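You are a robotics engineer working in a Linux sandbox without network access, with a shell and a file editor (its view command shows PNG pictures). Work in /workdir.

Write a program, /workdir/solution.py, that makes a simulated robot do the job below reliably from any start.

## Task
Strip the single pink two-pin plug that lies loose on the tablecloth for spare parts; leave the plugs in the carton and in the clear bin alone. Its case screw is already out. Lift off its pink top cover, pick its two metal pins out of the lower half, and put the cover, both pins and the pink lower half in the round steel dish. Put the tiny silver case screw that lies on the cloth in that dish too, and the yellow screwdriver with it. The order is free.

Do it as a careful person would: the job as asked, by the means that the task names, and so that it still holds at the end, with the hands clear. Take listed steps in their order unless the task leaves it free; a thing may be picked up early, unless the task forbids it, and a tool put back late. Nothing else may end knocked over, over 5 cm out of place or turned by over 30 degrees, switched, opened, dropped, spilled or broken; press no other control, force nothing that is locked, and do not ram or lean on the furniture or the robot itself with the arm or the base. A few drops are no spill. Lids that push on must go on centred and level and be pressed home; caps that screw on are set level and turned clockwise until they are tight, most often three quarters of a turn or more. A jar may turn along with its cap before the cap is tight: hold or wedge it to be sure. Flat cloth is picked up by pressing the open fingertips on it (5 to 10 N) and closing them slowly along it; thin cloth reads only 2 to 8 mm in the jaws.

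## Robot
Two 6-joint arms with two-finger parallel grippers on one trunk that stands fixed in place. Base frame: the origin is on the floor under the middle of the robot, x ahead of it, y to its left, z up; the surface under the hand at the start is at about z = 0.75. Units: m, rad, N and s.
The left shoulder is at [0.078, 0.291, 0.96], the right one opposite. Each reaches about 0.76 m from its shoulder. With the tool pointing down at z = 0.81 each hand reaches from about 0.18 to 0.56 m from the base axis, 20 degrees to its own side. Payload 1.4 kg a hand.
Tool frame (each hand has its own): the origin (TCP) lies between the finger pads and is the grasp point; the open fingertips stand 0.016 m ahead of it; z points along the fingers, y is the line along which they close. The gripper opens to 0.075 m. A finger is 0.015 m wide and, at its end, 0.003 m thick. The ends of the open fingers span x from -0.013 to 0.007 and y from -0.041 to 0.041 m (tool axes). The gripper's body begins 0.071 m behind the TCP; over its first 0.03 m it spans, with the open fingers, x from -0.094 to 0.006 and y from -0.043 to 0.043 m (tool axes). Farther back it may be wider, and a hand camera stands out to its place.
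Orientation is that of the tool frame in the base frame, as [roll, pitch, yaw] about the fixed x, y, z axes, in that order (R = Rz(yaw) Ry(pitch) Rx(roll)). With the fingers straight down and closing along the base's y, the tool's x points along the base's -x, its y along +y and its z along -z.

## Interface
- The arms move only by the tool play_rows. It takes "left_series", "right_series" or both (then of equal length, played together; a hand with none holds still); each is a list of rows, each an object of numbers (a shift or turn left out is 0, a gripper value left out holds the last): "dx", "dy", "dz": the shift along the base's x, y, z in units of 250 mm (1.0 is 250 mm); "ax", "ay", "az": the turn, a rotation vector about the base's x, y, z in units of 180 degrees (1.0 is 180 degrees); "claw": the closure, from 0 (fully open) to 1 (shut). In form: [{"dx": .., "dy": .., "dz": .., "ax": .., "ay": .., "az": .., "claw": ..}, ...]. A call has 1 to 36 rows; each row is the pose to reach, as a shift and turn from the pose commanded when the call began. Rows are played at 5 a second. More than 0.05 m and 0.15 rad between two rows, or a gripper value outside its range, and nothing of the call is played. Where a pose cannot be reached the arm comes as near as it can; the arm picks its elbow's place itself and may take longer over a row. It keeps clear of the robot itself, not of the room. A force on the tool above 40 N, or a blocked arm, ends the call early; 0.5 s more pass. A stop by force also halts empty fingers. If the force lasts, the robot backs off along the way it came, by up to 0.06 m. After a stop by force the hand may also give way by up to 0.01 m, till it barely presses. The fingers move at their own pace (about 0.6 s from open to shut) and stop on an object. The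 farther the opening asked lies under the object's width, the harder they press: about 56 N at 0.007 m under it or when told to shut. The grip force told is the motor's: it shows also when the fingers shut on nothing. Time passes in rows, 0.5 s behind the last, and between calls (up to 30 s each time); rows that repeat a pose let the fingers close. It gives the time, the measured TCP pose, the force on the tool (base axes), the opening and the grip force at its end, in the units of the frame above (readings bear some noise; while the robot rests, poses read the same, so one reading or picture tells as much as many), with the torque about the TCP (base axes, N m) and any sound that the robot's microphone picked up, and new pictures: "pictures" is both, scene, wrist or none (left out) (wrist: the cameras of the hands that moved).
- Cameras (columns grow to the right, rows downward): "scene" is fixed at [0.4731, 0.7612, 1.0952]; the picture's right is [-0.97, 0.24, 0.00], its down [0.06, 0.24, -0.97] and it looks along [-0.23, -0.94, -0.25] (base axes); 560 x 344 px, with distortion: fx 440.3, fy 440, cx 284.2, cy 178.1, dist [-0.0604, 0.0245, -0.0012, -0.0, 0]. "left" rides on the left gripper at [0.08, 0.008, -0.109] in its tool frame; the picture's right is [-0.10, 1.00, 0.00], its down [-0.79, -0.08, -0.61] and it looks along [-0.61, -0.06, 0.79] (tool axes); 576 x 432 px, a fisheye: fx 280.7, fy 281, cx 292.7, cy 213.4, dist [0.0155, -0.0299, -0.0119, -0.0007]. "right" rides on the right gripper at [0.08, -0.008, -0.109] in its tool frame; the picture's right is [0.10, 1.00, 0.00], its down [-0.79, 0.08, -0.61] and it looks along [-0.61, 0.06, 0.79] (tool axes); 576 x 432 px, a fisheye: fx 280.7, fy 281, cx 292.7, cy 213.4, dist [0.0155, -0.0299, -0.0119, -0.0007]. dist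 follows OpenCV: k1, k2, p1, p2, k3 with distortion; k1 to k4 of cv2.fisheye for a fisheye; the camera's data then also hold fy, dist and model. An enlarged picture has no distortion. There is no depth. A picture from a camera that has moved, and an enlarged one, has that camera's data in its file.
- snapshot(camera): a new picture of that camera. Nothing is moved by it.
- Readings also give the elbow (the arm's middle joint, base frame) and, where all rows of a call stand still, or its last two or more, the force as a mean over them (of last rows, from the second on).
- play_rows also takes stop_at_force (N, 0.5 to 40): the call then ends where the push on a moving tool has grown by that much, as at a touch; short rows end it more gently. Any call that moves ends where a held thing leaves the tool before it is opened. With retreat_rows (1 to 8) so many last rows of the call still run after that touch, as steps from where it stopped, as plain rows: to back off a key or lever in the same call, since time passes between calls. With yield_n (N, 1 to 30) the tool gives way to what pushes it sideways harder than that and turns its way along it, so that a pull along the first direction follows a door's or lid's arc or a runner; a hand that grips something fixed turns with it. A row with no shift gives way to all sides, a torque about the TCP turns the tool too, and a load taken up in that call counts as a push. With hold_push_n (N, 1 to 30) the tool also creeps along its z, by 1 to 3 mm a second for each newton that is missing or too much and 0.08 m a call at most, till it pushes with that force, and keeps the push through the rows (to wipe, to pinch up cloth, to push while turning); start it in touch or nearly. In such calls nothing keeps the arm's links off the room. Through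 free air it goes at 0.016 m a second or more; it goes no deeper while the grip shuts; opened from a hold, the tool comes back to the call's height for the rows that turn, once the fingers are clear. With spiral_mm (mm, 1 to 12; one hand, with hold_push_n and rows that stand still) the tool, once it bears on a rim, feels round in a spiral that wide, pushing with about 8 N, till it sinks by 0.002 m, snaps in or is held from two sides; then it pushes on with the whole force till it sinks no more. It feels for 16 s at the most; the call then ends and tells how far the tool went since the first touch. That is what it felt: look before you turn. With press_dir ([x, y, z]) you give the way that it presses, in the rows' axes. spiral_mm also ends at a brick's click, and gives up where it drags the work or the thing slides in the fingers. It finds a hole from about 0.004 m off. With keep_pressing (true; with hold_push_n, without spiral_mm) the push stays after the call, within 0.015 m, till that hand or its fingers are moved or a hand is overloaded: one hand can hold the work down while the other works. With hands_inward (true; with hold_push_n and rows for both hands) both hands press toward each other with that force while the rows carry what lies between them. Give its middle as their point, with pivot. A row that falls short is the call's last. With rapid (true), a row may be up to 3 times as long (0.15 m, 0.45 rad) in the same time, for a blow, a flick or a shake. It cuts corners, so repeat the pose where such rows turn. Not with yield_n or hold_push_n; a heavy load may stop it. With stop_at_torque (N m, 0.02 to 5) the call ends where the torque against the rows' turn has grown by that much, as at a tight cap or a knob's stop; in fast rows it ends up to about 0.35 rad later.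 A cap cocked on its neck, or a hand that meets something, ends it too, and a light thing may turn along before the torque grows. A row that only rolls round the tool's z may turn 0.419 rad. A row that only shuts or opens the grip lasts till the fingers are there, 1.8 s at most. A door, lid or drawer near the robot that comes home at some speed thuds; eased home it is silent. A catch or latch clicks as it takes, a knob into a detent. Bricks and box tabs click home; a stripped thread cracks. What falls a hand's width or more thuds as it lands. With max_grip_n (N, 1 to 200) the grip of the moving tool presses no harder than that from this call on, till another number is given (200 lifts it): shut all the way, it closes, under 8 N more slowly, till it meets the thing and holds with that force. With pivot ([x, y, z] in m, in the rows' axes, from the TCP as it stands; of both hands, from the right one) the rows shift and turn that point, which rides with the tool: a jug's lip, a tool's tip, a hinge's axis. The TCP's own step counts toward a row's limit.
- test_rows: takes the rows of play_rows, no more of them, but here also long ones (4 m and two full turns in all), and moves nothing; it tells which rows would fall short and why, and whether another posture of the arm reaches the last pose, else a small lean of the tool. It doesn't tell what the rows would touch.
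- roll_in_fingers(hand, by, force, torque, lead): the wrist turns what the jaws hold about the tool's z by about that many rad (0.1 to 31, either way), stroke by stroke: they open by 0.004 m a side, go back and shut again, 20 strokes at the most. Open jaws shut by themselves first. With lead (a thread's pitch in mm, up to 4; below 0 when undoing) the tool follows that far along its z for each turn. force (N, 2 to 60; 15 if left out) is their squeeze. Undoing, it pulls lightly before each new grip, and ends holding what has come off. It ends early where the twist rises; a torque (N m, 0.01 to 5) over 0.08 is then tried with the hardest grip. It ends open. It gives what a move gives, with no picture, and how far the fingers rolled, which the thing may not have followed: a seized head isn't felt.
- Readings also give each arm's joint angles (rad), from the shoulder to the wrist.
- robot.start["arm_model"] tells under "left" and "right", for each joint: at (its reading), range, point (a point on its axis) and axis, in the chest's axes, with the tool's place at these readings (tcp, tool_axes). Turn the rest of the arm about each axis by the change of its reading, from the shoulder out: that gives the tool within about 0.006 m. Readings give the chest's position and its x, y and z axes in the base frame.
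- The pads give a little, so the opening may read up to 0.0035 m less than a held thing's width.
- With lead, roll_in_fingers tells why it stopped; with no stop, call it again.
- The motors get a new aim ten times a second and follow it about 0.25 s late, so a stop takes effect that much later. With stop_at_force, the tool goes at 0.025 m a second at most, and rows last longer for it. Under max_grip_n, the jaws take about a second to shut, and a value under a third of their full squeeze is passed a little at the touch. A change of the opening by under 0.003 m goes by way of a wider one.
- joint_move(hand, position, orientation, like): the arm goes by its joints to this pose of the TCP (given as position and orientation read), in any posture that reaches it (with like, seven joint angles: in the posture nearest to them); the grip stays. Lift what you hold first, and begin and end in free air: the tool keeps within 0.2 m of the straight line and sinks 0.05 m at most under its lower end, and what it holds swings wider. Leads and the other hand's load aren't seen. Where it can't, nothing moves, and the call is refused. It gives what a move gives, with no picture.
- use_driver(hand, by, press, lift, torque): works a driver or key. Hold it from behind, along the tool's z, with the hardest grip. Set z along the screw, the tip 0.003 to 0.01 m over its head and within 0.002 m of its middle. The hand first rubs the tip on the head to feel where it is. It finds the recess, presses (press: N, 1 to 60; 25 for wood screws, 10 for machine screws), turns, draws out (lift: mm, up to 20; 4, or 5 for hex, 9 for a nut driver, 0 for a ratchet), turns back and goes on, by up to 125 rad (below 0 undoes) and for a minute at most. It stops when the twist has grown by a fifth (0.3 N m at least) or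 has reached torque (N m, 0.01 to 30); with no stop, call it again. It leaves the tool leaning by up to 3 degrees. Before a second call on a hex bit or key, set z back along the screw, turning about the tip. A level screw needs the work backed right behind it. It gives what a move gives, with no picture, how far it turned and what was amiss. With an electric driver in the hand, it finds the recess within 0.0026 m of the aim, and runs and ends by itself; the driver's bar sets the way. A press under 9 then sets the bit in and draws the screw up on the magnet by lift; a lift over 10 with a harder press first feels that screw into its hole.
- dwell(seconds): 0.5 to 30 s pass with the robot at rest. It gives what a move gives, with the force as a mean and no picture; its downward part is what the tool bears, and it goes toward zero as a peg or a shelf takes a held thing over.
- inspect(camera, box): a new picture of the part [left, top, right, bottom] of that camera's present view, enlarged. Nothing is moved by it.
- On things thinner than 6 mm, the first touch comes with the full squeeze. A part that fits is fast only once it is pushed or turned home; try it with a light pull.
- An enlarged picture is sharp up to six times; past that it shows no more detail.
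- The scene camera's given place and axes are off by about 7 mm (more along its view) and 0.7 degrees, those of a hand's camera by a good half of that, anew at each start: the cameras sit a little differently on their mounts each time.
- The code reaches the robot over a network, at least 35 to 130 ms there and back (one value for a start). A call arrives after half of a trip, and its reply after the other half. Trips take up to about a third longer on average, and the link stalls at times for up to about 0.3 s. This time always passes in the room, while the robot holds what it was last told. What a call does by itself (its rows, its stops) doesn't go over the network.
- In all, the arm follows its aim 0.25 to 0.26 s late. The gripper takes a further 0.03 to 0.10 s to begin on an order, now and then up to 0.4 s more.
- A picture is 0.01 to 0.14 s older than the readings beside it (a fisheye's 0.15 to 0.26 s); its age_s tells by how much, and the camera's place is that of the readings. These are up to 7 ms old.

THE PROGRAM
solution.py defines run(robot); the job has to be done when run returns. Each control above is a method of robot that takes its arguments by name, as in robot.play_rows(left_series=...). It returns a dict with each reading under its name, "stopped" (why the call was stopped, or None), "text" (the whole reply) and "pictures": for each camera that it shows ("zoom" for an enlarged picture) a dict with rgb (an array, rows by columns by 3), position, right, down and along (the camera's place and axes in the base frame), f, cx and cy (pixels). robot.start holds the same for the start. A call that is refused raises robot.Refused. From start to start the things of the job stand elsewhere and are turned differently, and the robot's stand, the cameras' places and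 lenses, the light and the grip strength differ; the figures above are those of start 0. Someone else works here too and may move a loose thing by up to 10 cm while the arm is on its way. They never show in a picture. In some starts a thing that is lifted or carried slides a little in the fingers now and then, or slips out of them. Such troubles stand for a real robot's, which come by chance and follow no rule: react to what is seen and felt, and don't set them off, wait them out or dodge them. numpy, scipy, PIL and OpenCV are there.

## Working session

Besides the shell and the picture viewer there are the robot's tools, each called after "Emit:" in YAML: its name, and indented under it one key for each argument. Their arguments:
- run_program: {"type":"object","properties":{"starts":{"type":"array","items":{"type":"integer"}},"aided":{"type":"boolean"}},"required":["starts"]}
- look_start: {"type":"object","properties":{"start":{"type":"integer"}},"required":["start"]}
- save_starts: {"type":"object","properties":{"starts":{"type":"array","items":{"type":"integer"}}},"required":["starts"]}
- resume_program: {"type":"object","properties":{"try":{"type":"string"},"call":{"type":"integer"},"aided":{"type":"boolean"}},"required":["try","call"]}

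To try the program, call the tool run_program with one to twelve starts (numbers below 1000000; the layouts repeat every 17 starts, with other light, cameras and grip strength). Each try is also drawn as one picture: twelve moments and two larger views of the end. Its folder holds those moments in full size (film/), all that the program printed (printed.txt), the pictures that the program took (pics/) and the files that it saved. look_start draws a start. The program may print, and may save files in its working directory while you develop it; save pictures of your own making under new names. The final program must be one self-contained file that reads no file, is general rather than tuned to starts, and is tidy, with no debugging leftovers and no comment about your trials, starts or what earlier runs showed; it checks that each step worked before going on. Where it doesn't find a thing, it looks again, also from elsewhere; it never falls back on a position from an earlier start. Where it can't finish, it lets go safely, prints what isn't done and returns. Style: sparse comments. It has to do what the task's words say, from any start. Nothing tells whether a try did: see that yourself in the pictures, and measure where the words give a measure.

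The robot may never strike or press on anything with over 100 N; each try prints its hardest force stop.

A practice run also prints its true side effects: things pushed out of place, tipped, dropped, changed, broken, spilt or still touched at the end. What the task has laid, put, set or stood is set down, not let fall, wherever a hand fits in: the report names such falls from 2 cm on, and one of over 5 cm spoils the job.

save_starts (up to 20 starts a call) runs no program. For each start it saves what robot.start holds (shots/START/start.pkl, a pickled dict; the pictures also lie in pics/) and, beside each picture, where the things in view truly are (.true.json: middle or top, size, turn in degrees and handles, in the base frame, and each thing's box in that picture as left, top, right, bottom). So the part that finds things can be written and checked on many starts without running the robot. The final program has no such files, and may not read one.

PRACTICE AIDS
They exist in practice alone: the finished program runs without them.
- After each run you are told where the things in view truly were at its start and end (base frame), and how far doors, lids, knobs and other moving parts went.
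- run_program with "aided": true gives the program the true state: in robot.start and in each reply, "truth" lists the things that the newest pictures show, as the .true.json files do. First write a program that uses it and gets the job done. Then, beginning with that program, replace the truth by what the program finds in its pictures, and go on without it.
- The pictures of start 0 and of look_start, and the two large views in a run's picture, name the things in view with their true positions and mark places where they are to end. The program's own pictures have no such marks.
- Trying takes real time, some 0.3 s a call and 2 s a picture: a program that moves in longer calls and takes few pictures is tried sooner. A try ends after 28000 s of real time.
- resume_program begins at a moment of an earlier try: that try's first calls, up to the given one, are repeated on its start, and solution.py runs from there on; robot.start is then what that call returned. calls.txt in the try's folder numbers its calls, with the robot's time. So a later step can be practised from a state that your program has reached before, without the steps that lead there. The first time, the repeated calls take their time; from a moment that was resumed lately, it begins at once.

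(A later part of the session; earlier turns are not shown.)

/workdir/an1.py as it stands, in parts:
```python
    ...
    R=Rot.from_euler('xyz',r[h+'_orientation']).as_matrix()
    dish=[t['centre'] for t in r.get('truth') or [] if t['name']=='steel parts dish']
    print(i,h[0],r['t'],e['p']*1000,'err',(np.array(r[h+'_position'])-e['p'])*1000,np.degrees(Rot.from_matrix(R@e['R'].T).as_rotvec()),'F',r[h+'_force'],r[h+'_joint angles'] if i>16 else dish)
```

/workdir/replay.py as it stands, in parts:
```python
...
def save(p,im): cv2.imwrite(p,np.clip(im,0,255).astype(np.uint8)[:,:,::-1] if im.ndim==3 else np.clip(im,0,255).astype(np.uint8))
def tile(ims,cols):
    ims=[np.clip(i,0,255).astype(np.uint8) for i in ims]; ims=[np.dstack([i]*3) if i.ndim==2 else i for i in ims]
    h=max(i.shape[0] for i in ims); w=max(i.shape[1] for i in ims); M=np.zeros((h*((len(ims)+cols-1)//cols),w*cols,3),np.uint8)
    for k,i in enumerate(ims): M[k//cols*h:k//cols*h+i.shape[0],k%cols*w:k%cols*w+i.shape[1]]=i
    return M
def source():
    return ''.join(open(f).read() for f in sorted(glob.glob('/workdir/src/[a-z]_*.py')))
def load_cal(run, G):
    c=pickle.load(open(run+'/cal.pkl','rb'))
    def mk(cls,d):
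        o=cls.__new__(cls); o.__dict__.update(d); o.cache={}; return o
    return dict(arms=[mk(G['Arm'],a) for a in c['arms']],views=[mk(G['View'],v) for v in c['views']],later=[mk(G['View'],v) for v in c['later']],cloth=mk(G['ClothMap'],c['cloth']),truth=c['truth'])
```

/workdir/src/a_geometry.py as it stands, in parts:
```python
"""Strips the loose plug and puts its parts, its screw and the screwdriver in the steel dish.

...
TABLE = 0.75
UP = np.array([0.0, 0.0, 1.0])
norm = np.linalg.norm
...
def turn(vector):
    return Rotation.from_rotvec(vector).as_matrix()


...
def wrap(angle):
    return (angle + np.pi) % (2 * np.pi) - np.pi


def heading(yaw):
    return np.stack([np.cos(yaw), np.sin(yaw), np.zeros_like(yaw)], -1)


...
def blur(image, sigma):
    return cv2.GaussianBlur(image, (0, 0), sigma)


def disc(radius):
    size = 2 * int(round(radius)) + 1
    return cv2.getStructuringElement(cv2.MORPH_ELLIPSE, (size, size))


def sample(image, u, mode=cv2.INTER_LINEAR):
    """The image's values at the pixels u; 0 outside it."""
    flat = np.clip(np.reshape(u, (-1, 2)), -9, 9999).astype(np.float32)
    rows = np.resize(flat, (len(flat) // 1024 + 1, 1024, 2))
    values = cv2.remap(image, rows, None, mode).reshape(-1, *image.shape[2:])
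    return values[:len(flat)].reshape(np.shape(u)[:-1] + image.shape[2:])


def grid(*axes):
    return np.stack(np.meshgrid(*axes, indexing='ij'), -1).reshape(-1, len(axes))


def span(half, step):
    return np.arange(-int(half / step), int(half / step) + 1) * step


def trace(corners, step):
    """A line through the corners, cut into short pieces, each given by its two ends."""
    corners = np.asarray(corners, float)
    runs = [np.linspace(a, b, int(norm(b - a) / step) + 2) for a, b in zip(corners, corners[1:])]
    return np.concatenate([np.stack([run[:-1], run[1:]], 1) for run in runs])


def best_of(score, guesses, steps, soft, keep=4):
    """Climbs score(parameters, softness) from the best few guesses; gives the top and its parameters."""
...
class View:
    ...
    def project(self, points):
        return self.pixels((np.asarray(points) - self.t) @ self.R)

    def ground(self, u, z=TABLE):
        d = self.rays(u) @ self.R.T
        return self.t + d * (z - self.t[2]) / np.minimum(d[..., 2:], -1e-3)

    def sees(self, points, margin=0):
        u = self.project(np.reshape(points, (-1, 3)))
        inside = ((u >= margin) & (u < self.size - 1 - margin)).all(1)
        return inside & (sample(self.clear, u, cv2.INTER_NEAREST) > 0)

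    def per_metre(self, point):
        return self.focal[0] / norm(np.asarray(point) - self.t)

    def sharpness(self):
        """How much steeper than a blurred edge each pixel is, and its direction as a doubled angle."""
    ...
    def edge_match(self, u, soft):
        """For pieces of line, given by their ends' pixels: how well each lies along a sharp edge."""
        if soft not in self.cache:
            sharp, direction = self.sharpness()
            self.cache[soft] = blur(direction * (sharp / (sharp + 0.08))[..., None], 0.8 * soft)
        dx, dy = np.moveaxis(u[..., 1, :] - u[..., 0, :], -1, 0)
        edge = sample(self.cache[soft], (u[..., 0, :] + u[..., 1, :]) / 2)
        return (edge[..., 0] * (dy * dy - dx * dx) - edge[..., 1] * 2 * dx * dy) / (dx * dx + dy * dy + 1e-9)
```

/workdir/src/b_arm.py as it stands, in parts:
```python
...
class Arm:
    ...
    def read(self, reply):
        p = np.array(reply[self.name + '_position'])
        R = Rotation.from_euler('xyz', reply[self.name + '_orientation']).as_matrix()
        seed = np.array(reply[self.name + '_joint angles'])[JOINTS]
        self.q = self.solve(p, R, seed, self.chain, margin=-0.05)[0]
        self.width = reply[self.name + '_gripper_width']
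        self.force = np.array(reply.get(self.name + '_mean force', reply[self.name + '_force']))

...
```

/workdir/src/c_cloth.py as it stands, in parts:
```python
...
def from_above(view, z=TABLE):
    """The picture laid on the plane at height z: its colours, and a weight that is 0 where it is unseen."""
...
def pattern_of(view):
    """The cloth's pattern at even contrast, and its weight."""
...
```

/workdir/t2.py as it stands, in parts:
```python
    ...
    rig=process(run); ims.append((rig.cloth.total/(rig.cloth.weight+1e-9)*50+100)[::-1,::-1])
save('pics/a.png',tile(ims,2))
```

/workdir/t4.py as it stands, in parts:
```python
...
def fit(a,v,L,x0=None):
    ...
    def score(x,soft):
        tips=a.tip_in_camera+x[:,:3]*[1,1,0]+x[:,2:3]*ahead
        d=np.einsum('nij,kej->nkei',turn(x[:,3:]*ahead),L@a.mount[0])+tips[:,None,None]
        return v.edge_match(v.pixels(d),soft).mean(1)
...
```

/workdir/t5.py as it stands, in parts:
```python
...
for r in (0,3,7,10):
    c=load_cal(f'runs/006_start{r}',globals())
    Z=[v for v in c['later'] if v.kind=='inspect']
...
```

View /workdir/pics/m.png

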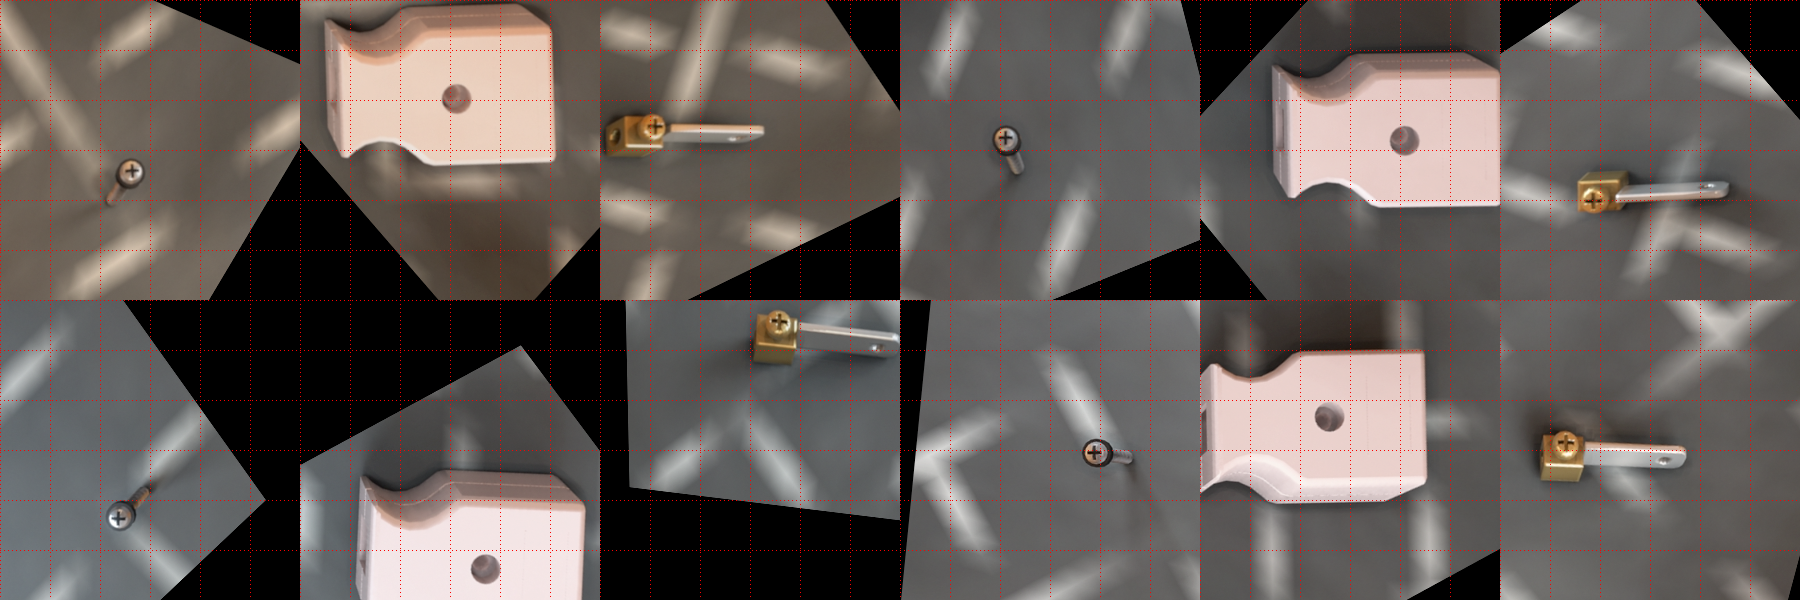

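```bash
cd /workdir && cat > t6.py <<'E'
from replay import *
exec(source()); np.set_printoptions(precision=4, suppress=True, linewidth=200)
def ring(n=72):
    a=np.linspace(0,2*np.pi,n+1); P=heading(a); return np.stack([P[:-1],P[1:]],1)
ims=[]
for r in (0,3,10):
    c=load_cal(f'runs/006_start{r}',globals())
    t=[t for t in c['truth'] if t['name']=='steel parts dish'][0]['centre']
    V=[v for v in c['views']+c['later'] if v.sees(t,30)[0] and norm(v.t-t)<0.35]
    def score(x,soft):
        P=ring()[None]*x[:,3,None,None,None]+x[:,None,None,:3]
        return np.mean([v.edge_match(v.project(P),soft).mean(1) for v in V],0)
    s,x=best_of(score,grid(t[0]+span(.03,.002),t[1]+span(.03,.002),[.792],[.074]),[.002,.002,.002,.002],2); print(r,len(V),s,x)
    G=grid([x[0]],[x[1]],np.arange(.80,.745,-.0005),np.arange(.04,.08,.0005))
    M=np.concatenate([score(g,1) for g in np.array_split(G,10)]).reshape(-1,80); im=cv2.resize(np.clip(M*400,0,255),None,fx=5,fy=5,interpolation=cv2.INTER_NEAREST); im[::100,::3]=255; im[::3,::100]=255; ims.append(im)
    pk=np.argwhere((M==cv2.dilate(M,np.ones((7,7))))&(M>0.2)); print([(round(.8-i*.0005,4),round(.04+j*.0005,4),round(M[i,j],2)) for i,j in pk])
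save('pics/m.png',tile(ims,3))
ims=[]
for r in (0,3,7,10):
    c=load_cal(f'runs/006_start{r}',globals())
    P=[pattern_of(v) for v in c['views']]; P=[(p,np.sqrt(w)) for p,w in P]
    a=sum(p*w for p,w in P)**2-sum((p*w)**2 for p,w in P); b=sum(w for p,w in P)**2-sum(w*w for p,w in P)
    rho=blur((a/(b+1e-3)).astype(np.float32),7)
    col=sum(from_above(v)[0]*from_above(v)[1][...,None]**2 for v in c['views'])/(sum(from_above(v)[1]**2 for v in c['views'])[...,None]+1e-9)
    m=(rho>0.3).astype(np.uint8); col[(m-cv2.erode(m,disc(1)))>0]=(0,255,0)
    ims.append(cv2.resize(col[::-1,::-1],None,fx=.8,fy=.8,interpolation=cv2.INTER_AREA))
save('pics/a.png',tile(ims,2))
E
python3 t6.py
```

```text
0 4 0.5128204588129178 [ 0.4222 -0.1405  0.7925  0.0749]
[(np.float64(0.7925), np.float64(0.075), np.float64(0.51)), (np.float64(0.789), np.float64(0.07), np.float64(0.28)), (np.float64(0.7765), np.float64(0.0555), np.float64(0.25)), (np.float64(0.7625), np.float64(0.0635), np.float64(0.49)), (np.float64(0.7495), np.float64(0.063), np.float64(0.27)), (np.float64(0.7455), np.float64(0.0705), np.float64(0.25))]
3 3 0.5195608755090765 [ 0.3925 -0.165   0.7918  0.0752]
[(np.float64(0.792), np.float64(0.075), np.float64(0.51)), (np.float64(0.7875), np.float64(0.071), np.float64(0.31)), (np.float64(0.783), np.float64(0.0745), np.float64(0.27)), (np.float64(0.7755), np.float64(0.0765), np.float64(0.22)), (np.float64(0.761), np.float64(0.063), np.float64(0.47)), (np.float64(0.749), np.float64(0.067), np.float64(0.34))]
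10 5 0.4425509391076585 [ 0.3864 -0.2179  0.7908  0.0751]
[(np.float64(0.791), np.float64(0.075), np.float64(0.44)), (np.float64(0.7895), np.float64(0.0705), np.float64(0.3)), (np.float64(0.767), np.float64(0.062), np.float64(0.41)), (np.float64(0.7595), np.float64(0.0635), np.float64(0.42)), (np.float64(0.7465), np.float64(0.0725), np.float64(0.22))]
```

View /workdir/pics/m.png

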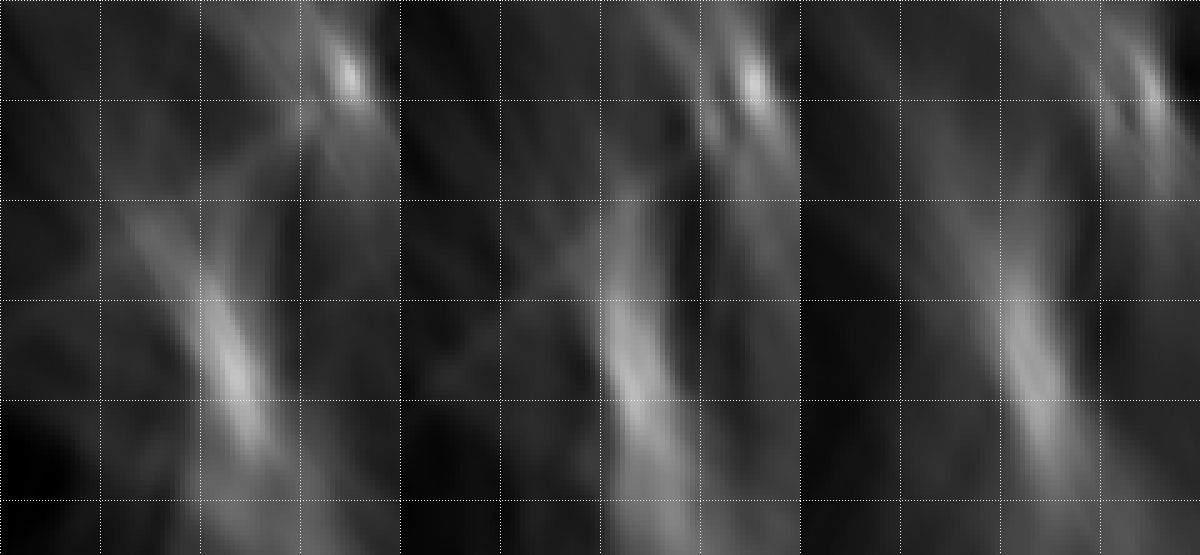

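View /workdir/pics/a.png

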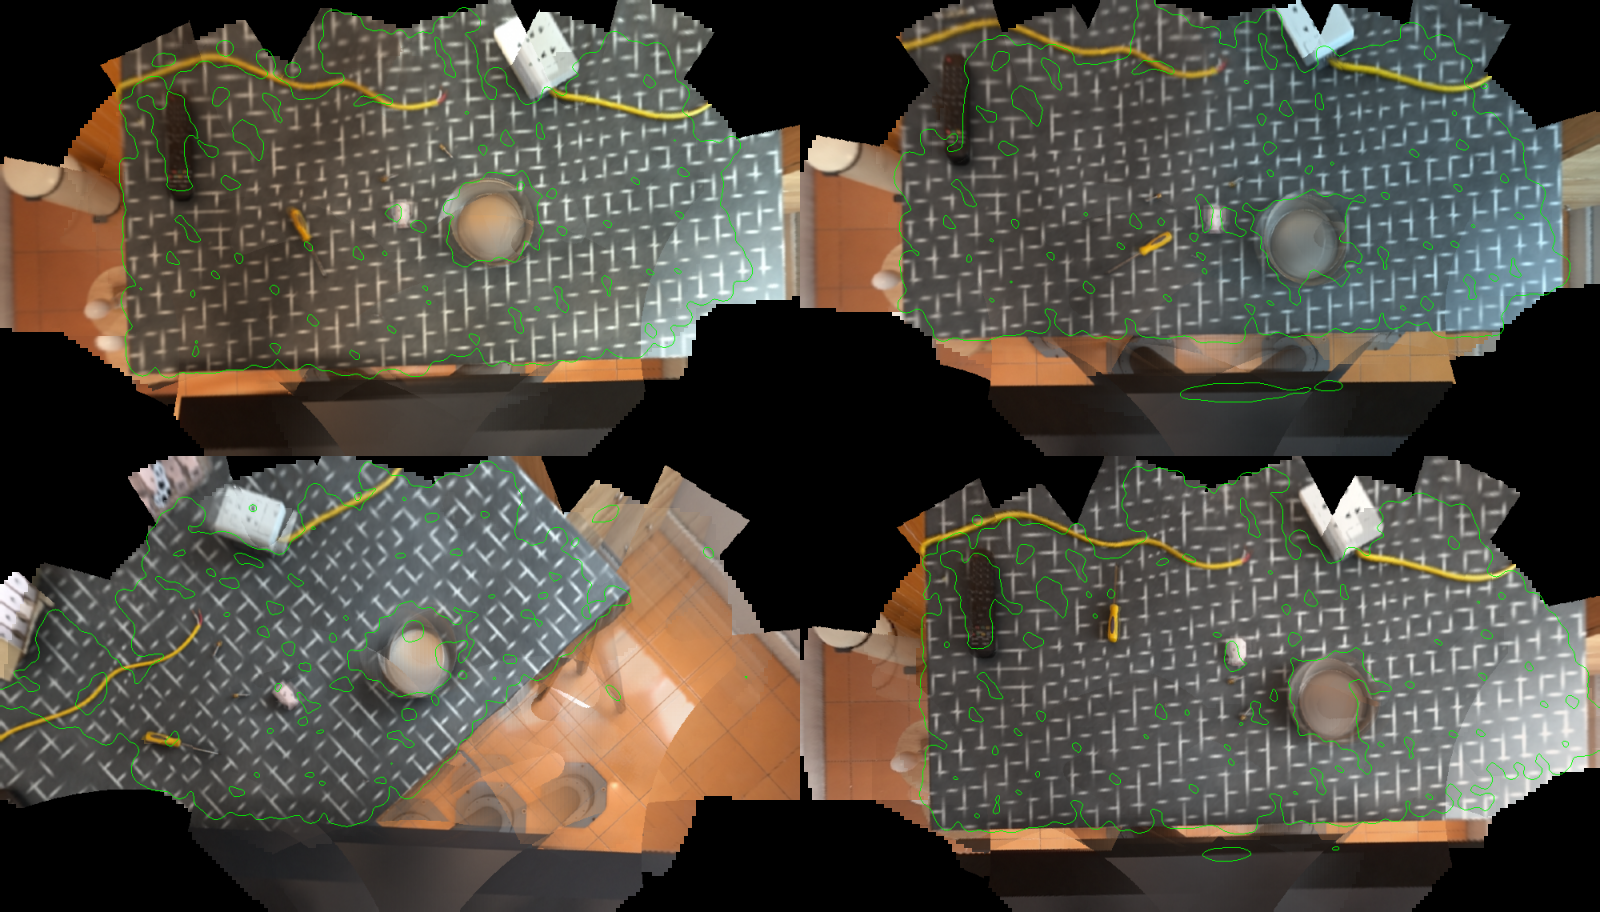

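```bash
cd /workdir && cat > t7.py <<'E'
from replay import *
exec(source()); np.set_printoptions(precision=2, suppress=True, linewidth=200)
ims=[]
def feats(v):
    light=np.sqrt(v.rgb.astype(np.float32).mean(2)+8)
    a=blur(light,0.8); 
    h=np.abs(a-blur(light,1.6))
    return h
for r in (0,3,7,10):
    c=load_cal(f'runs/006_start{r}',globals())
    Z=[v for v in c['later'] if v.kind=='inspect']
    for k in (2,3,4,5,6,8):
        v=Z[k]; px=v.per_metre(v.ground(v.size/2))*1e-3
        s=v.sharpness()[0]; d=blur(s*v.clear,0.8*px)
        pk=np.argwhere((d==cv2.dilate(d,disc(12*px)))&(d>0.03)); o=np.argsort(-d[tuple(pk.T)])[:6]
        im=v.rgb.copy()
        for i,j in pk[o]: cv2.circle(im,(int(j),int(i)),14,(0,255,0),1); cv2.putText(im,'%d'%(100*d[i,j]),(int(j)+14,int(i)),0,.8,(0,255,0),2)
        cv2.putText(im,'%.1f px/mm p90 %d'%(px,100*np.percentile(d,90)),(5,25),0,.8,(255,255,0),2)
        ims.append(cv2.resize(im,(320,320),interpolation=cv2.INTER_AREA))
save('pics/m.png',tile(ims,6))
E
python3 t7.py
```

```text
(no output)
```

View /workdir/pics/m.png

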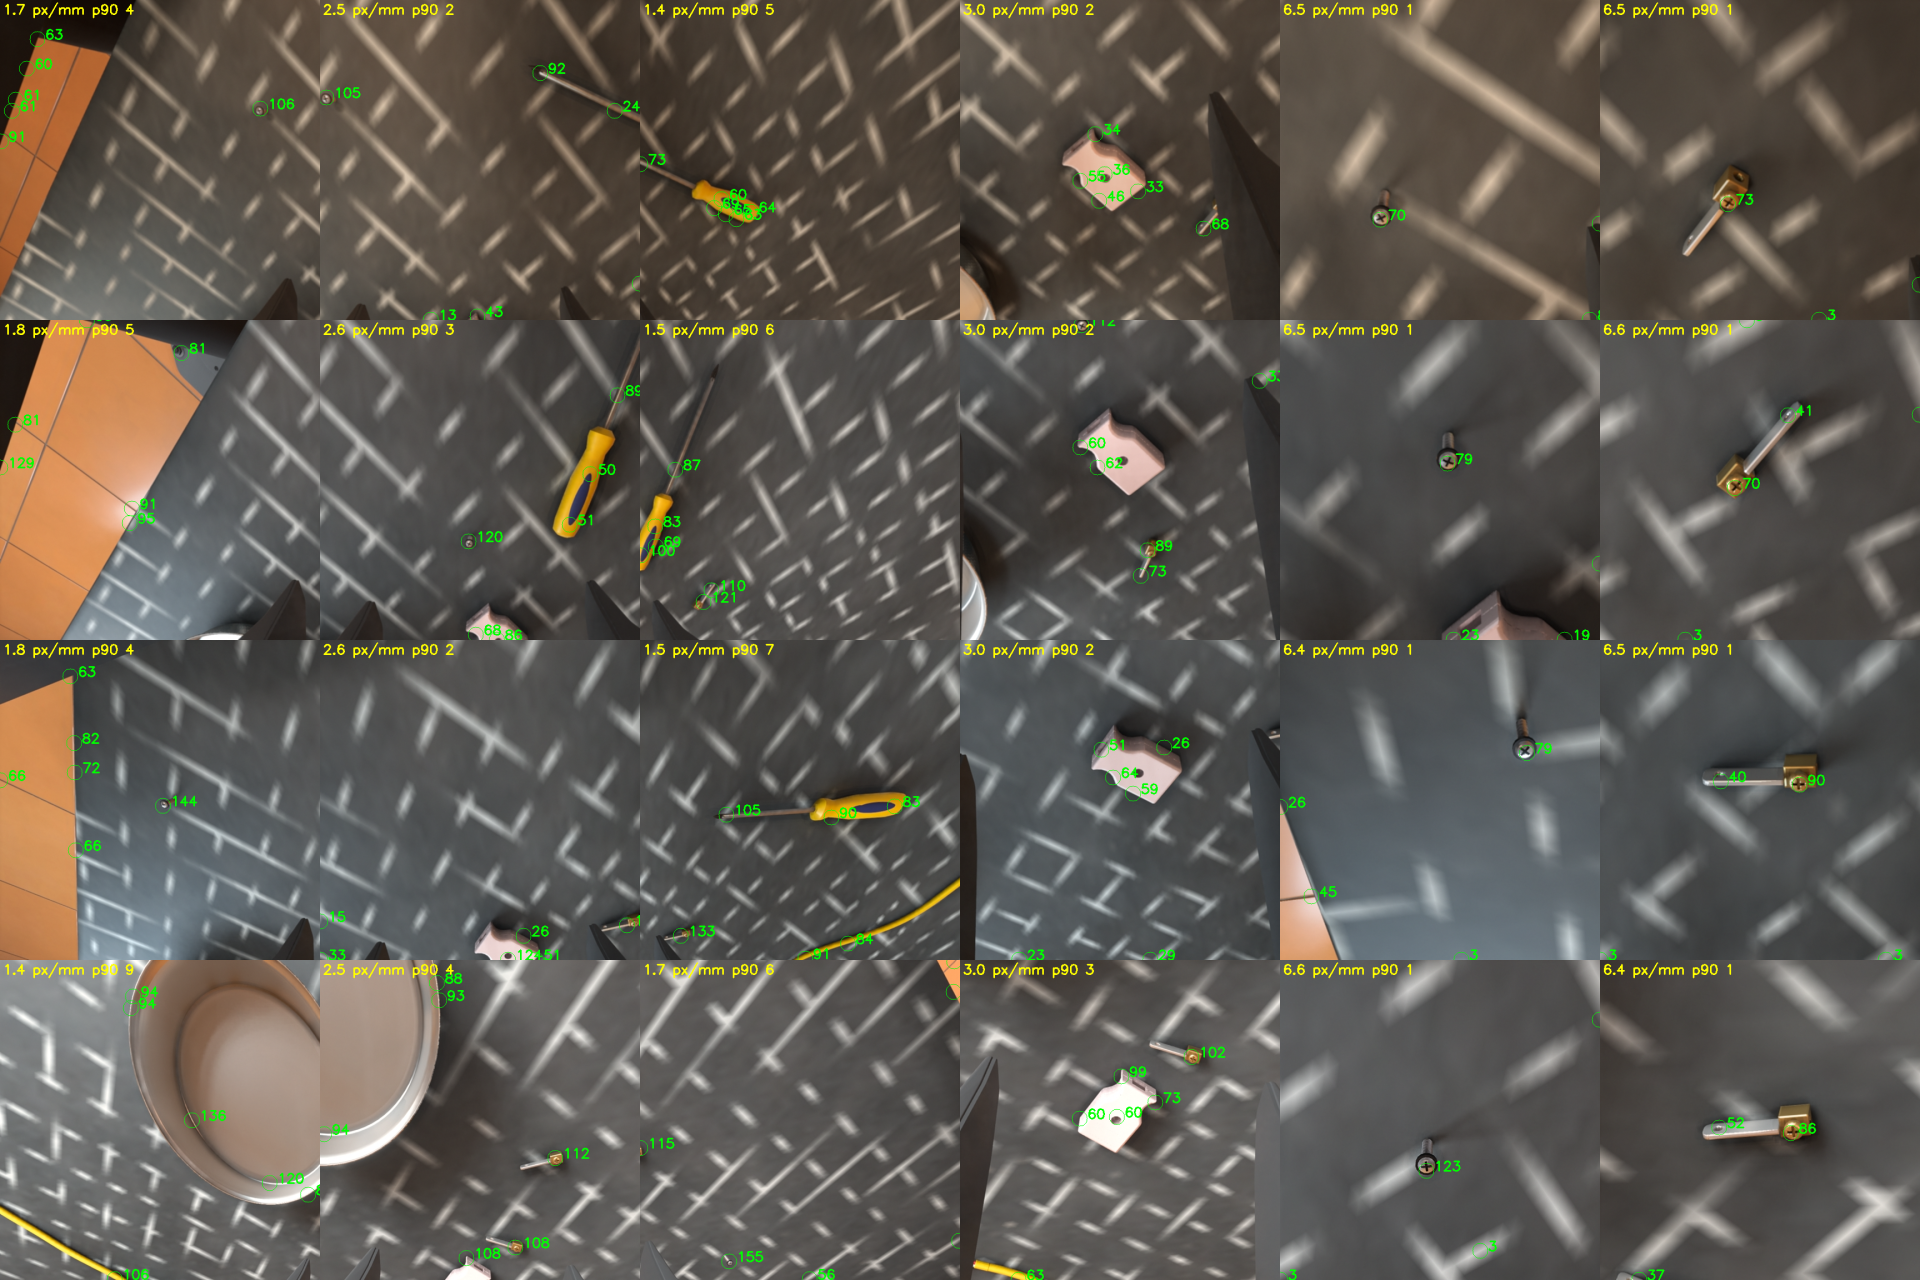

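```bash
cd /workdir && cat > src/d_things.py <<'E'
RIM, RIM_RADIUS = TABLE + 0.042, 0.075
FLOOR, FLOOR_RADIUS = TABLE + 0.013, 0.0635
# Boxes (from x, to x, half width, bottom, top) about the place where a thing is gripped.
# A shell is the cover or the lower half by itself.
SHAPES = {'plug': [(-0.0215, 0.0215, 0.014, 0, 0.016)],
          'shell': [(-0.0215, 0.0215, 0.014, 0, 0.008)],
          'pin': [(-0.004, 0.004, 0.003, 0, 0.010), (0.004, 0.025, 0.001, 0, 0.007)],
          'screw': [(-0.0075, 0.0075, 0.0025, 0, 0.005)],
          'upright screw': [(-0.0025, 0.0025, 0.0025, 0, 0.015)],
          'screwdriver': [(-0.030, 0.030, 0.0085, 0, 0.017), (0.030, 0.111, 0.002, 0.0065, 0.0105)]}
PLUG_SIDE = np.array([(-21.3, 12, 0), (-17, 9.8, 0), (-12.8, 9, 0), (-8.5, 10.3, 0), (-3.5, 13.8, 0),
                      (21.3, 13.8, 0)]) * 1e-3
PLUG_OUTLINE = trace(np.r_[PLUG_SIDE, PLUG_SIDE[::-1] * [1, -1, 1], PLUG_SIDE[:1]], 0.002)
CIRCLE = trace(heading(np.linspace(0, 2 * np.pi, 49)), 1)
DISH_OUTLINE = np.r_[CIRCLE * RIM_RADIUS + (RIM - TABLE) * UP, CIRCLE * FLOOR_RADIUS + (FLOOR - TABLE - 0.001) * UP]


class Thing:
    def __init__(self, shape, p, yaw, score=1.0, base=TABLE):
        self.shape, self.kind, self.score = shape, shape.split()[-1], score
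        self.p, self.yaw = np.r_[p[:2], base], yaw
        self.R = turn(yaw * UP)

    def points(self, step=0.003):
        boxes = [grid(np.linspace(a, b, int((b - a) / step) + 2), np.linspace(-w, w, int(2 * w / step) + 2), (low, high))
                 for a, b, w, low, high in SHAPES[self.shape]]
        return self.p + np.concatenate(boxes) @ self.R.T


def dish_points(dish):
    return dish + np.r_[CIRCLE[:, 0] * (RIM_RADIUS + 0.002) + (RIM - TABLE) * UP, CIRCLE[:, 0] * 0.068]


def overhead(view, z, cell=0.001):
    """The near part of a wide picture seen from above: colours against the cloth's, what is seen, and where."""
    half = min(1.5 * (view.t[2] - TABLE), 0.36)
    middle = view.t + 0.5 * half * view.R[:, 2]
    line = span(half, cell)
    points = grid(middle[0] + line, middle[1] + line, [z]).reshape(len(line), len(line), 3)
    u = view.project(points)
    seen = sample(view.clear, u, cv2.INTER_NEAREST) > 0
    rgb = sample(view.rgb, u).astype(np.float32) + 4
    greyish = seen & (rgb.min(2) > 0.55 * rgb.max(2))
    return rgb / (np.median(rgb[greyish], 0) if greyish.any() else 255), seen, points


def patches(mask, points):
    count, labels = cv2.connectedComponents(mask.astype(np.uint8))
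    return [points[labels == k] for k in range(1, count)]


def axis_of(points):
    """The middle, direction, length and width of a patch."""
    mean = points.mean(0)
    along = np.linalg.eigh(np.cov(points[:, :2].T))[1][:, 1]
    yaw = np.arctan2(along[1], along[0])
    local = (points - mean) @ turn(yaw * UP)
    return mean + turn(yaw * UP) @ (local.min(0) + local.max(0)) / 2, yaw, *np.ptp(local, axis=0)[:2]


def find_dish(views, around, half):
    """The dish's middle on the table, or None."""
    def score(x, soft):
        lines = DISH_OUTLINE + np.c_[x, np.full(len(x), TABLE)][:, None, None]
        each = np.sort([view.edge_match(view.project(lines), soft).mean(1) for view in views], 0)
        return each[-3:].mean(0)

    guesses = grid(span(half, 0.004), span(half, 0.004))
    top, x = best_of(score, guesses[norm(guesses, axis=1) <= half] + around[:2], [0.004, 0.004], 3.5)
    debug('dish', round(top, 2), x)
    return np.r_[x, TABLE] if top > 0.16 else None


def fit_plug(view, near, height, base):
    outward = np.cross(UP, PLUG_OUTLINE[:, 1] - PLUG_OUTLINE[:, 0])

    def score(x, soft):
        R = turn(x[:, 2:] * UP)
        foot = np.einsum('nij,kej->nkei', R, PLUG_OUTLINE) + np.c_[x[:, :2], np.full(len(x), base)][:, None, None]
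        facing = np.einsum('nij,kj,nki->nk', R, outward, view.t - foot[:, :, 0]) > 0
        top, low = (view.edge_match(view.project(foot + z * UP), soft) for z in (height - 0.0004, 0.0004))
        return np.where(facing, 0.4 * top + 0.6 * low, top).mean(1)

    guesses = grid(near[0] + span(0.006, 0.002), near[1] + span(0.006, 0.002), np.arange(0, 2 * np.pi, 0.15))
    return best_of(score, guesses, [0.002, 0.002, 0.15], max(0.0015 * view.per_metre(near), 1.5))


def find_plugs(view, base=TABLE):
    """The loose plug or its shells in a wide picture."""
    colour, seen, points = overhead(view, base + 0.01)
    red = colour[..., 0]
    coarse = np.clip(np.where(seen, red, 1)[::6, ::6] * 40, 0, 255).astype(np.uint8)
    around = cv2.resize(cv2.medianBlur(coarse, 15), red.shape) / 40
    pale = seen & (red > 1.35 * around) & (colour[..., 2] > 0.55 * red)
    solid = cv2.morphologyEx(pale.astype(np.uint8), cv2.MORPH_CLOSE, disc(1))
    found = []
    for patch in patches(cv2.morphologyEx(solid, cv2.MORPH_OPEN, disc(5)), points):
        middle, _, length, width = axis_of(patch)
        if 0.03 < length < 0.075 and 0.02 < width < 0.055 and len(patch) > 500:
            fits = []
            for shape in ('plug', 'shell'):
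                height = SHAPES[shape][0][-1]
                top, x = fit_plug(view, view.ground(view.project(middle), base + 0.6 * height), height, base)
                fits.append(Thing(shape, x, x[2], top, base))
            debug('plug?', [(f.shape, round(f.score, 2)) for f in fits], middle)
            found.append(max(fits, key=lambda thing: thing.score))
    return [thing for thing in found if thing.score > 0.3]


def find_screwdrivers(view, base=TABLE):
    colour, seen, points = overhead(view, base + 0.009)
    red, green, blue = np.moveaxis(colour, -1, 0)
    yellow = (seen & (blue < 0.55 * green) & (green > 0.6 * red) & (red > 0.9)).astype(np.uint8)
    solid = cv2.morphologyEx(yellow, cv2.MORPH_CLOSE, disc(6))
    found = []
    for patch in patches(cv2.morphologyEx(solid, cv2.MORPH_OPEN, disc(5)), points):
        middle, yaw, length, width = axis_of(patch)
        if 0.045 < length < 0.075 and 0.012 < width < 0.028 and len(patch) > 600:
            shaft = np.concatenate([trace([(0.036, y, 0), (0.1, y, 0)], 0.002) for y in (-0.0017, 0.0017)])
            yaws = np.r_[yaw + span(0.12, 0.01), yaw + np.pi + span(0.12, 0.01)]
            lines = np.einsum('nij,kej->nkei', turn(yaws[:, None] * UP), shaft) + middle
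            score = view.edge_match(view.project(lines), 1.5).mean(1)
            debug('driver?', middle, round(length, 3), round(width, 3), score.reshape(2, -1).max(1))
            found.append(Thing('screwdriver', middle, yaws[np.argmax(score)], score.max(), base))
    return [thing for thing in found if thing.score > 0.12]


def sharp_spots(view, base=TABLE):
    """Small sharp patches in an enlarged picture, as (pixels, sharpest pixel, whether seen whole)."""
    mm = view.per_metre(view.ground(view.centre, base)) * 1e-3
    sharp = view.sharpness()[0]
    dense = blur(sharp * view.clear, 0.5 * mm)
    level = 0.07 + 3 * blur(np.minimum(sharp, 0.15), 12 * mm)
    mask = cv2.morphologyEx((dense > level).astype(np.uint8), cv2.MORPH_CLOSE, disc(1.2 * mm))
    inner = cv2.erode(view.clear, disc(mm), borderValue=0)
    count, labels, stats, _ = cv2.connectedComponentsWithStats(mask)
    peaks, spots = blur(dense, 0.6 * mm), []
    for k in range(1, count):
        if 6 * mm * mm < stats[k, cv2.CC_STAT_AREA] and stats[k, 2:4].max() < 45 * mm:
            i, j = np.nonzero(labels == k)
            top = np.argmax(peaks[i, j])
            if peaks[i[top], j[top]] > 2 * level[i[top], j[top]]:
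                spots.append((np.c_[j, i], np.array([j[top], i[top]]), inner[i, j].all()))
    return spots


def find_small(view, base=TABLE):
    """The pins and screws in an enlarged picture."""
    rgb = blur(view.rgb.astype(np.float32), 1.5) + 4
    red, green, blue = np.moveaxis(rgb / np.median(rgb[view.clear > 0], 0), -1, 0)
    brassy = (blue < 0.62 * red) & (green > 0.6 * red) & (blue < 0.8 * green)
    found = []
    for pixels, peak, whole in sharp_spots(view, base):
        hull = cv2.fillConvexPoly(np.zeros_like(view.clear), cv2.convexHull(pixels.astype(np.int32)), 1) > 0
        points = view.ground(pixels, base + 0.005)
        middle, yaw, length, width = axis_of(points)
        brass = view.ground(np.argwhere(hull & brassy)[:, ::-1], base + 0.0055)
        area = len(brass) / view.per_metre(middle) ** 2
        debug('small?', whole, middle, 'mm', round(length * 1e3, 1), round(width * 1e3, 1), 'brass', round(area * 1e6))
        if not whole:
            continue
        if 25e-6 < area < 130e-6 and 0.02 < length < 0.04 and width < 0.016:
            block = np.median(brass, 0)
            blade = points[norm(points - block, axis=1) > 0.009]
            along = heading(axis_of(blade)[1])
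            along *= np.sign(along @ (blade.mean(0) - block))
            found.append(Thing('pin', block, np.arctan2(along[1], along[0]), base=base))
        elif area < 25e-6 and 0.004 < width < 0.009 and length < 0.023:
            head = view.ground(peak, base + 0.0145)
            foot = view.ground(view.project(np.r_[head[:2], base]), base + 0.005)
            top = view.ground(peak, base + 0.005)
            along = np.clip((points - top) @ (foot - top) / (norm(foot - top) ** 2 + 1e-9), 0, 1)
            if np.mean(norm(points - top - along[:, None] * (foot - top), axis=1) < 0.004) > 0.95:
                found.append(Thing('upright screw', head, 0.0, base=base))
            elif length > 0.011:
                found.append(Thing('screw', view.ground(view.project(middle), base + 0.002), yaw, base=base))
    return found


E
python3 - <<'E'
s=open('/workdir/src/a_geometry.py').read()
s=s.replace("blur(direction * (sharp / (sharp + 0.08))[..., None], 0.8 * soft)","blur(direction * (self.clear * sharp / (sharp + 0.08))[..., None], 0.8 * soft)")
s=s.replace('''    def per_metre(self, point):''','''    def hide(self, points):
        """Marks what the hull of the points covers as not to be looked at."""
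        d = (points - self.t) @ self.R
        u = self.pixels(d[d[:, 2] > 0.3 * norm(d, axis=1)])
        if len(u):
            cv2.fillConvexPoly(self.clear, cv2.convexHull(np.round(u).astype(np.int32)), 0)

    def per_metre(self, point):''')
open('/workdir/src/a_geometry.py','w').write(s)
E
cat > t8.py <<'E'
from replay import *
import time,sys
exec(source()); np.set_printoptions(precision=4, suppress=True, linewidth=200)
def debug(*a): print('     ',*a)
for r in (0,3,7,10):
    c=load_cal(f'runs/006_start{r}',globals())
    print('RUN',r,[(t['name'],t['centre'][:2],t['yaw']) for t in c['truth'] if t['name'] in ('steel parts dish','plug cover','yellow screwdriver')])
    if 'd' in sys.argv[1]:
        t=time.time(); print(find_dish(c['views'][:6],np.array([.4,-.1]),.35),time.time()-t)
    if 'w' in sys.argv[1]:
      debug=lambda *a:0
      for k,v in enumerate(c['views']+[v for v in c['later'] if v.kind=='snapshot']):
        t=time.time(); F=find_plugs(v)+find_screwdrivers(v)
        if F: print('  ',k,[(f.shape,*[float(round(x,4)) for x in f.p[:2]],round(np.degrees(wrap(f.yaw))),round(float(f.score),2)) for f in F],round(time.time()-t,1))
    if 's' in sys.argv[1]:
      for k,v in enumerate([v for v in c['later'] if v.kind=='inspect']):
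        if k<2: continue
        F=find_small(v); print('  ',k,[(f.shape,*[float(round(x,4)) for x in f.p[:2]],round(np.degrees(wrap(f.yaw)))) for f in F])
E
python3 t8.py dw
```

```text
RUN 0 [('plug cover', [0.449, 0.014], -90.0), ('yellow screwdriver', [0.398, 0.188], -155.0), ('steel parts dish', [0.418, -0.151], -167.0)]
      dish 0.48 [ 0.4215 -0.1413]
[ 0.4215 -0.1413  0.75  ] 11.972436428070068
   0 [('screwdriver', 0.429, 0.2163, -153, 0.55)] 2.1
   1 [('screwdriver', 0.4287, 0.216, -154, 0.52)] 0.6
   2 [('plug', 0.4478, 0.0246, 2, 0.4)] 3.0
   5 [('screwdriver', 0.4288, 0.2158, -154, 0.58)] 3.5
   8 [('plug', 0.4476, 0.0245, 2, 0.63)] 1.8
   9 [('plug', 0.4477, 0.0243, 3, 0.59), ('screwdriver', 0.4299, 0.2163, -154, 0.66)] 3.8
   10 [('shell', 0.0036, 0.3824, -132, 0.33)] 3.2
   11 [('shell', 0.2331, 0.5602, -80, 0.37)] 3.5
   12 [('plug', 0.4474, 0.0245, 2, 0.59)] 6.2
   13 [('plug', 0.4477, 0.0243, 2, 0.61), ('screwdriver', 0.684, 0.1524, -94, 0.31)] 4.3
   14 [('plug', 0.4475, 0.0245, 3, 0.59), ('shell', 0.4561, 0.4084, -149, 0.3), ('screwdriver', 0.4287, 0.2157, -153, 0.75), ('screwdriver', 0.6852, 0.2267, 72, 0.74), ('screwdriver', 0.7288, 0.3834, -92, 0.42)] 3.5
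   15 [('screwdriver', 0.4296, 0.2162, -153, 0.68)] 0.6
   16 [('plug', 0.4476, 0.0243, 2, 0.64)] 2.8
   17 [('shell', 0.3839, -0.1564, 123, 0.3), ('plug', 0.4474, 0.0242, 2, 0.62)] 2.8
   18 [('plug', 0.4476, 0.0246, 2, 0.58)] 4.1
RUN 3 [('plug cover', [0.429, 0.0], -90.0), ('yellow screwdriver', [0.366, 0.145], 120.0), ('steel parts dish', [0.381, -0.166], -165.0)]
[ 0.392 -0.165  0.75 ] 11.076030254364014
   0 [('screwdriver', 0.3941, 0.1127, 120, 0.49)] 0.6
   1 [('shell', 0.2125, -0.0002, 91, 0.36)] 4.6
   2 [('plug', 0.4375, 0.0014, 1, 0.62), ('screwdriver', 0.3941, 0.112, 120, 0.55)] 2.6
   3 [('plug', 0.4377, 0.0019, 1, 0.5), ('screwdriver', 0.3937, 0.1128, 120, 0.63)] 2.6
   4 [('screwdriver', 0.3942, 0.1119, 121, 0.49)] 1.5
   5 [('shell', 0.4372, -0.1015, -37, 0.32)] 2.0
   6 [('plug', 0.837, -0.134, -72, 0.32), ('screwdriver', 0.69, -0.366, -101, 0.78)] 4.1
   7 [('screwdriver', 0.7218, 0.1159, 68, 0.66)] 1.8
   8 [('plug', 0.4378, 0.0018, 1, 0.66), ('screwdriver', 0.7421, 0.1732, 88, 0.79)] 2.8
   9 [('shell', 0.0234, 0.3322, 40, 0.33), ('shell', 0.5935, 0.52, 176, 0.47)] 4.4
   10 [('shell', 0.0339, -0.3475, 127, 0.31)] 2.9
   11 [('plug', 0.4376, 0.0016, 1, 0.67), ('screwdriver', 0.3943, 0.1115, 121, 0.64)] 2.1
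   12 [('plug', 0.4374, 0.0018, 0, 0.65)] 1.6
   13 [('plug', 0.4378, 0.0016, 1, 0.64), ('plug', 0.442, -0.1689, 95, 0.31), ('screwdriver', 0.7213, 0.1165, -113, 0.47)] 3.2
   14 [('plug', 0.4373, 0.0016, 1, 0.64), ('screwdriver', 0.3945, 0.1113, 121, 0.63)] 2.2
   15 [('plug', 0.4374, 0.0016, 1, 0.65), ('screwdriver', 0.3945, 0.1116, 121, 0.46)] 1.7
   16 [('plug', 0.4374, 0.0016, 1, 0.68)] 2.6
   17 [('plug', 0.4376, 0.0015, 1, 0.66)] 2.6
   18 [('plug', 0.4376, 0.0017, 1, 0.71)] 2.4
RUN 7 [('plug cover', [0.38, 0.254], -45.0), ('yellow screwdriver', [0.282, 0.442], -100.0), ('steel parts dish', [0.452, 0.014], -27.0)]
[ 0.4608 -0.0037  0.75  ] 9.65672254562378
   0 [('plug', 0.4003, 0.2402, 43, 0.57), ('screwdriver', 0.3204, 0.4726, -103, 0.66)] 4.9
   1 [('shell', 0.5177, 0.0103, 123, 0.33), ('plug', 0.8254, 0.4201, 36, 0.43)] 6.2
   2 [('plug', 0.4001, 0.2405, 42, 0.61)] 3.0
   6 [('shell', 0.7761, 0.3745, -25, 0.36)] 10.8
   9 [('screwdriver', 0.7419, 0.1305, 118, 0.84)] 0.5
   11 [('plug', 0.4004, 0.2405, 42, 0.64)] 1.7
   12 [('plug', 0.4005, 0.2406, 43, 0.71)] 4.9
   13 [('plug', 0.3999, 0.2402, 43, 0.5)] 2.9
   14 [('plug', 0.4003, 0.2406, 43, 0.64), ('screwdriver', 0.3207, 0.4742, -103, 0.62), ('screwdriver', 0.4627, 0.4843, 108, 0.68)] 2.7
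   15 [('plug', 0.4002, 0.2404, 42, 0.55)] 3.3
   16 [('plug', 0.4002, 0.2406, 42, 0.64), ('plug', 0.4453, -0.0278, 43, 0.37)] 3.7
   17 [('plug', 0.4002, 0.2406, 42, 0.63), ('screwdriver', 0.3202, 0.4743, -103, 0.63)] 1.3
   18 [('plug', 0.4003, 0.2407, 43, 0.58)] 3.6
RUN 10 [('plug cover', [0.488, -0.05], -90.0), ('yellow screwdriver', [0.583, 0.181], -4.0), ('steel parts dish', [0.388, -0.222], -56.0)]
[ 0.3857 -0.2177  0.75  ] 8.820055484771729
   1 [('screwdriver', 0.5342, 0.1911, -2, 0.34)] 1.8
   3 [('shell', 0.159, -0.1622, -80, 0.31)] 1.7
   6 [('plug', 0.4825, -0.0437, 1, 0.58)] 2.6
   7 [('shell', 0.0357, -0.385, -34, 0.31)] 3.6
   8 [('screwdriver', 0.5346, 0.1904, -2, 0.54), ('screwdriver', 0.6505, 0.0566, 67, 0.71), ('screwdriver', 0.6812, 0.1426, 91, 0.82)] 2.7
   9 [('shell', 0.1309, 0.5204, 15, 0.31), ('plug', 0.482, -0.0443, 1, 0.57)] 2.7
   10 [('screwdriver', 0.4956, 0.5466, -4, 0.55)] 4.5
   11 [('plug', 0.4821, -0.0445, 1, 0.53)] 1.6
   12 [('plug', 0.4821, -0.0441, 1, 0.59), ('screwdriver', 0.5322, 0.1792, 2, 0.6), ('screwdriver', 0.6793, 0.1531, 90, 0.48)] 5.8
   13 [('plug', 0.482, -0.0444, 1, 0.48), ('screwdriver', 0.5348, 0.191, -3, 0.66), ('screwdriver', 0.6798, 0.1416, -95, 0.27)] 3.7
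   14 [('plug', 0.4821, -0.0445, 2, 0.57)] 3.6
   16 [('plug', 0.4821, -0.0444, 1, 0.63)] 2.5
   18 [('plug', 0.482, -0.0445, 1, 0.34)] 3.8
```

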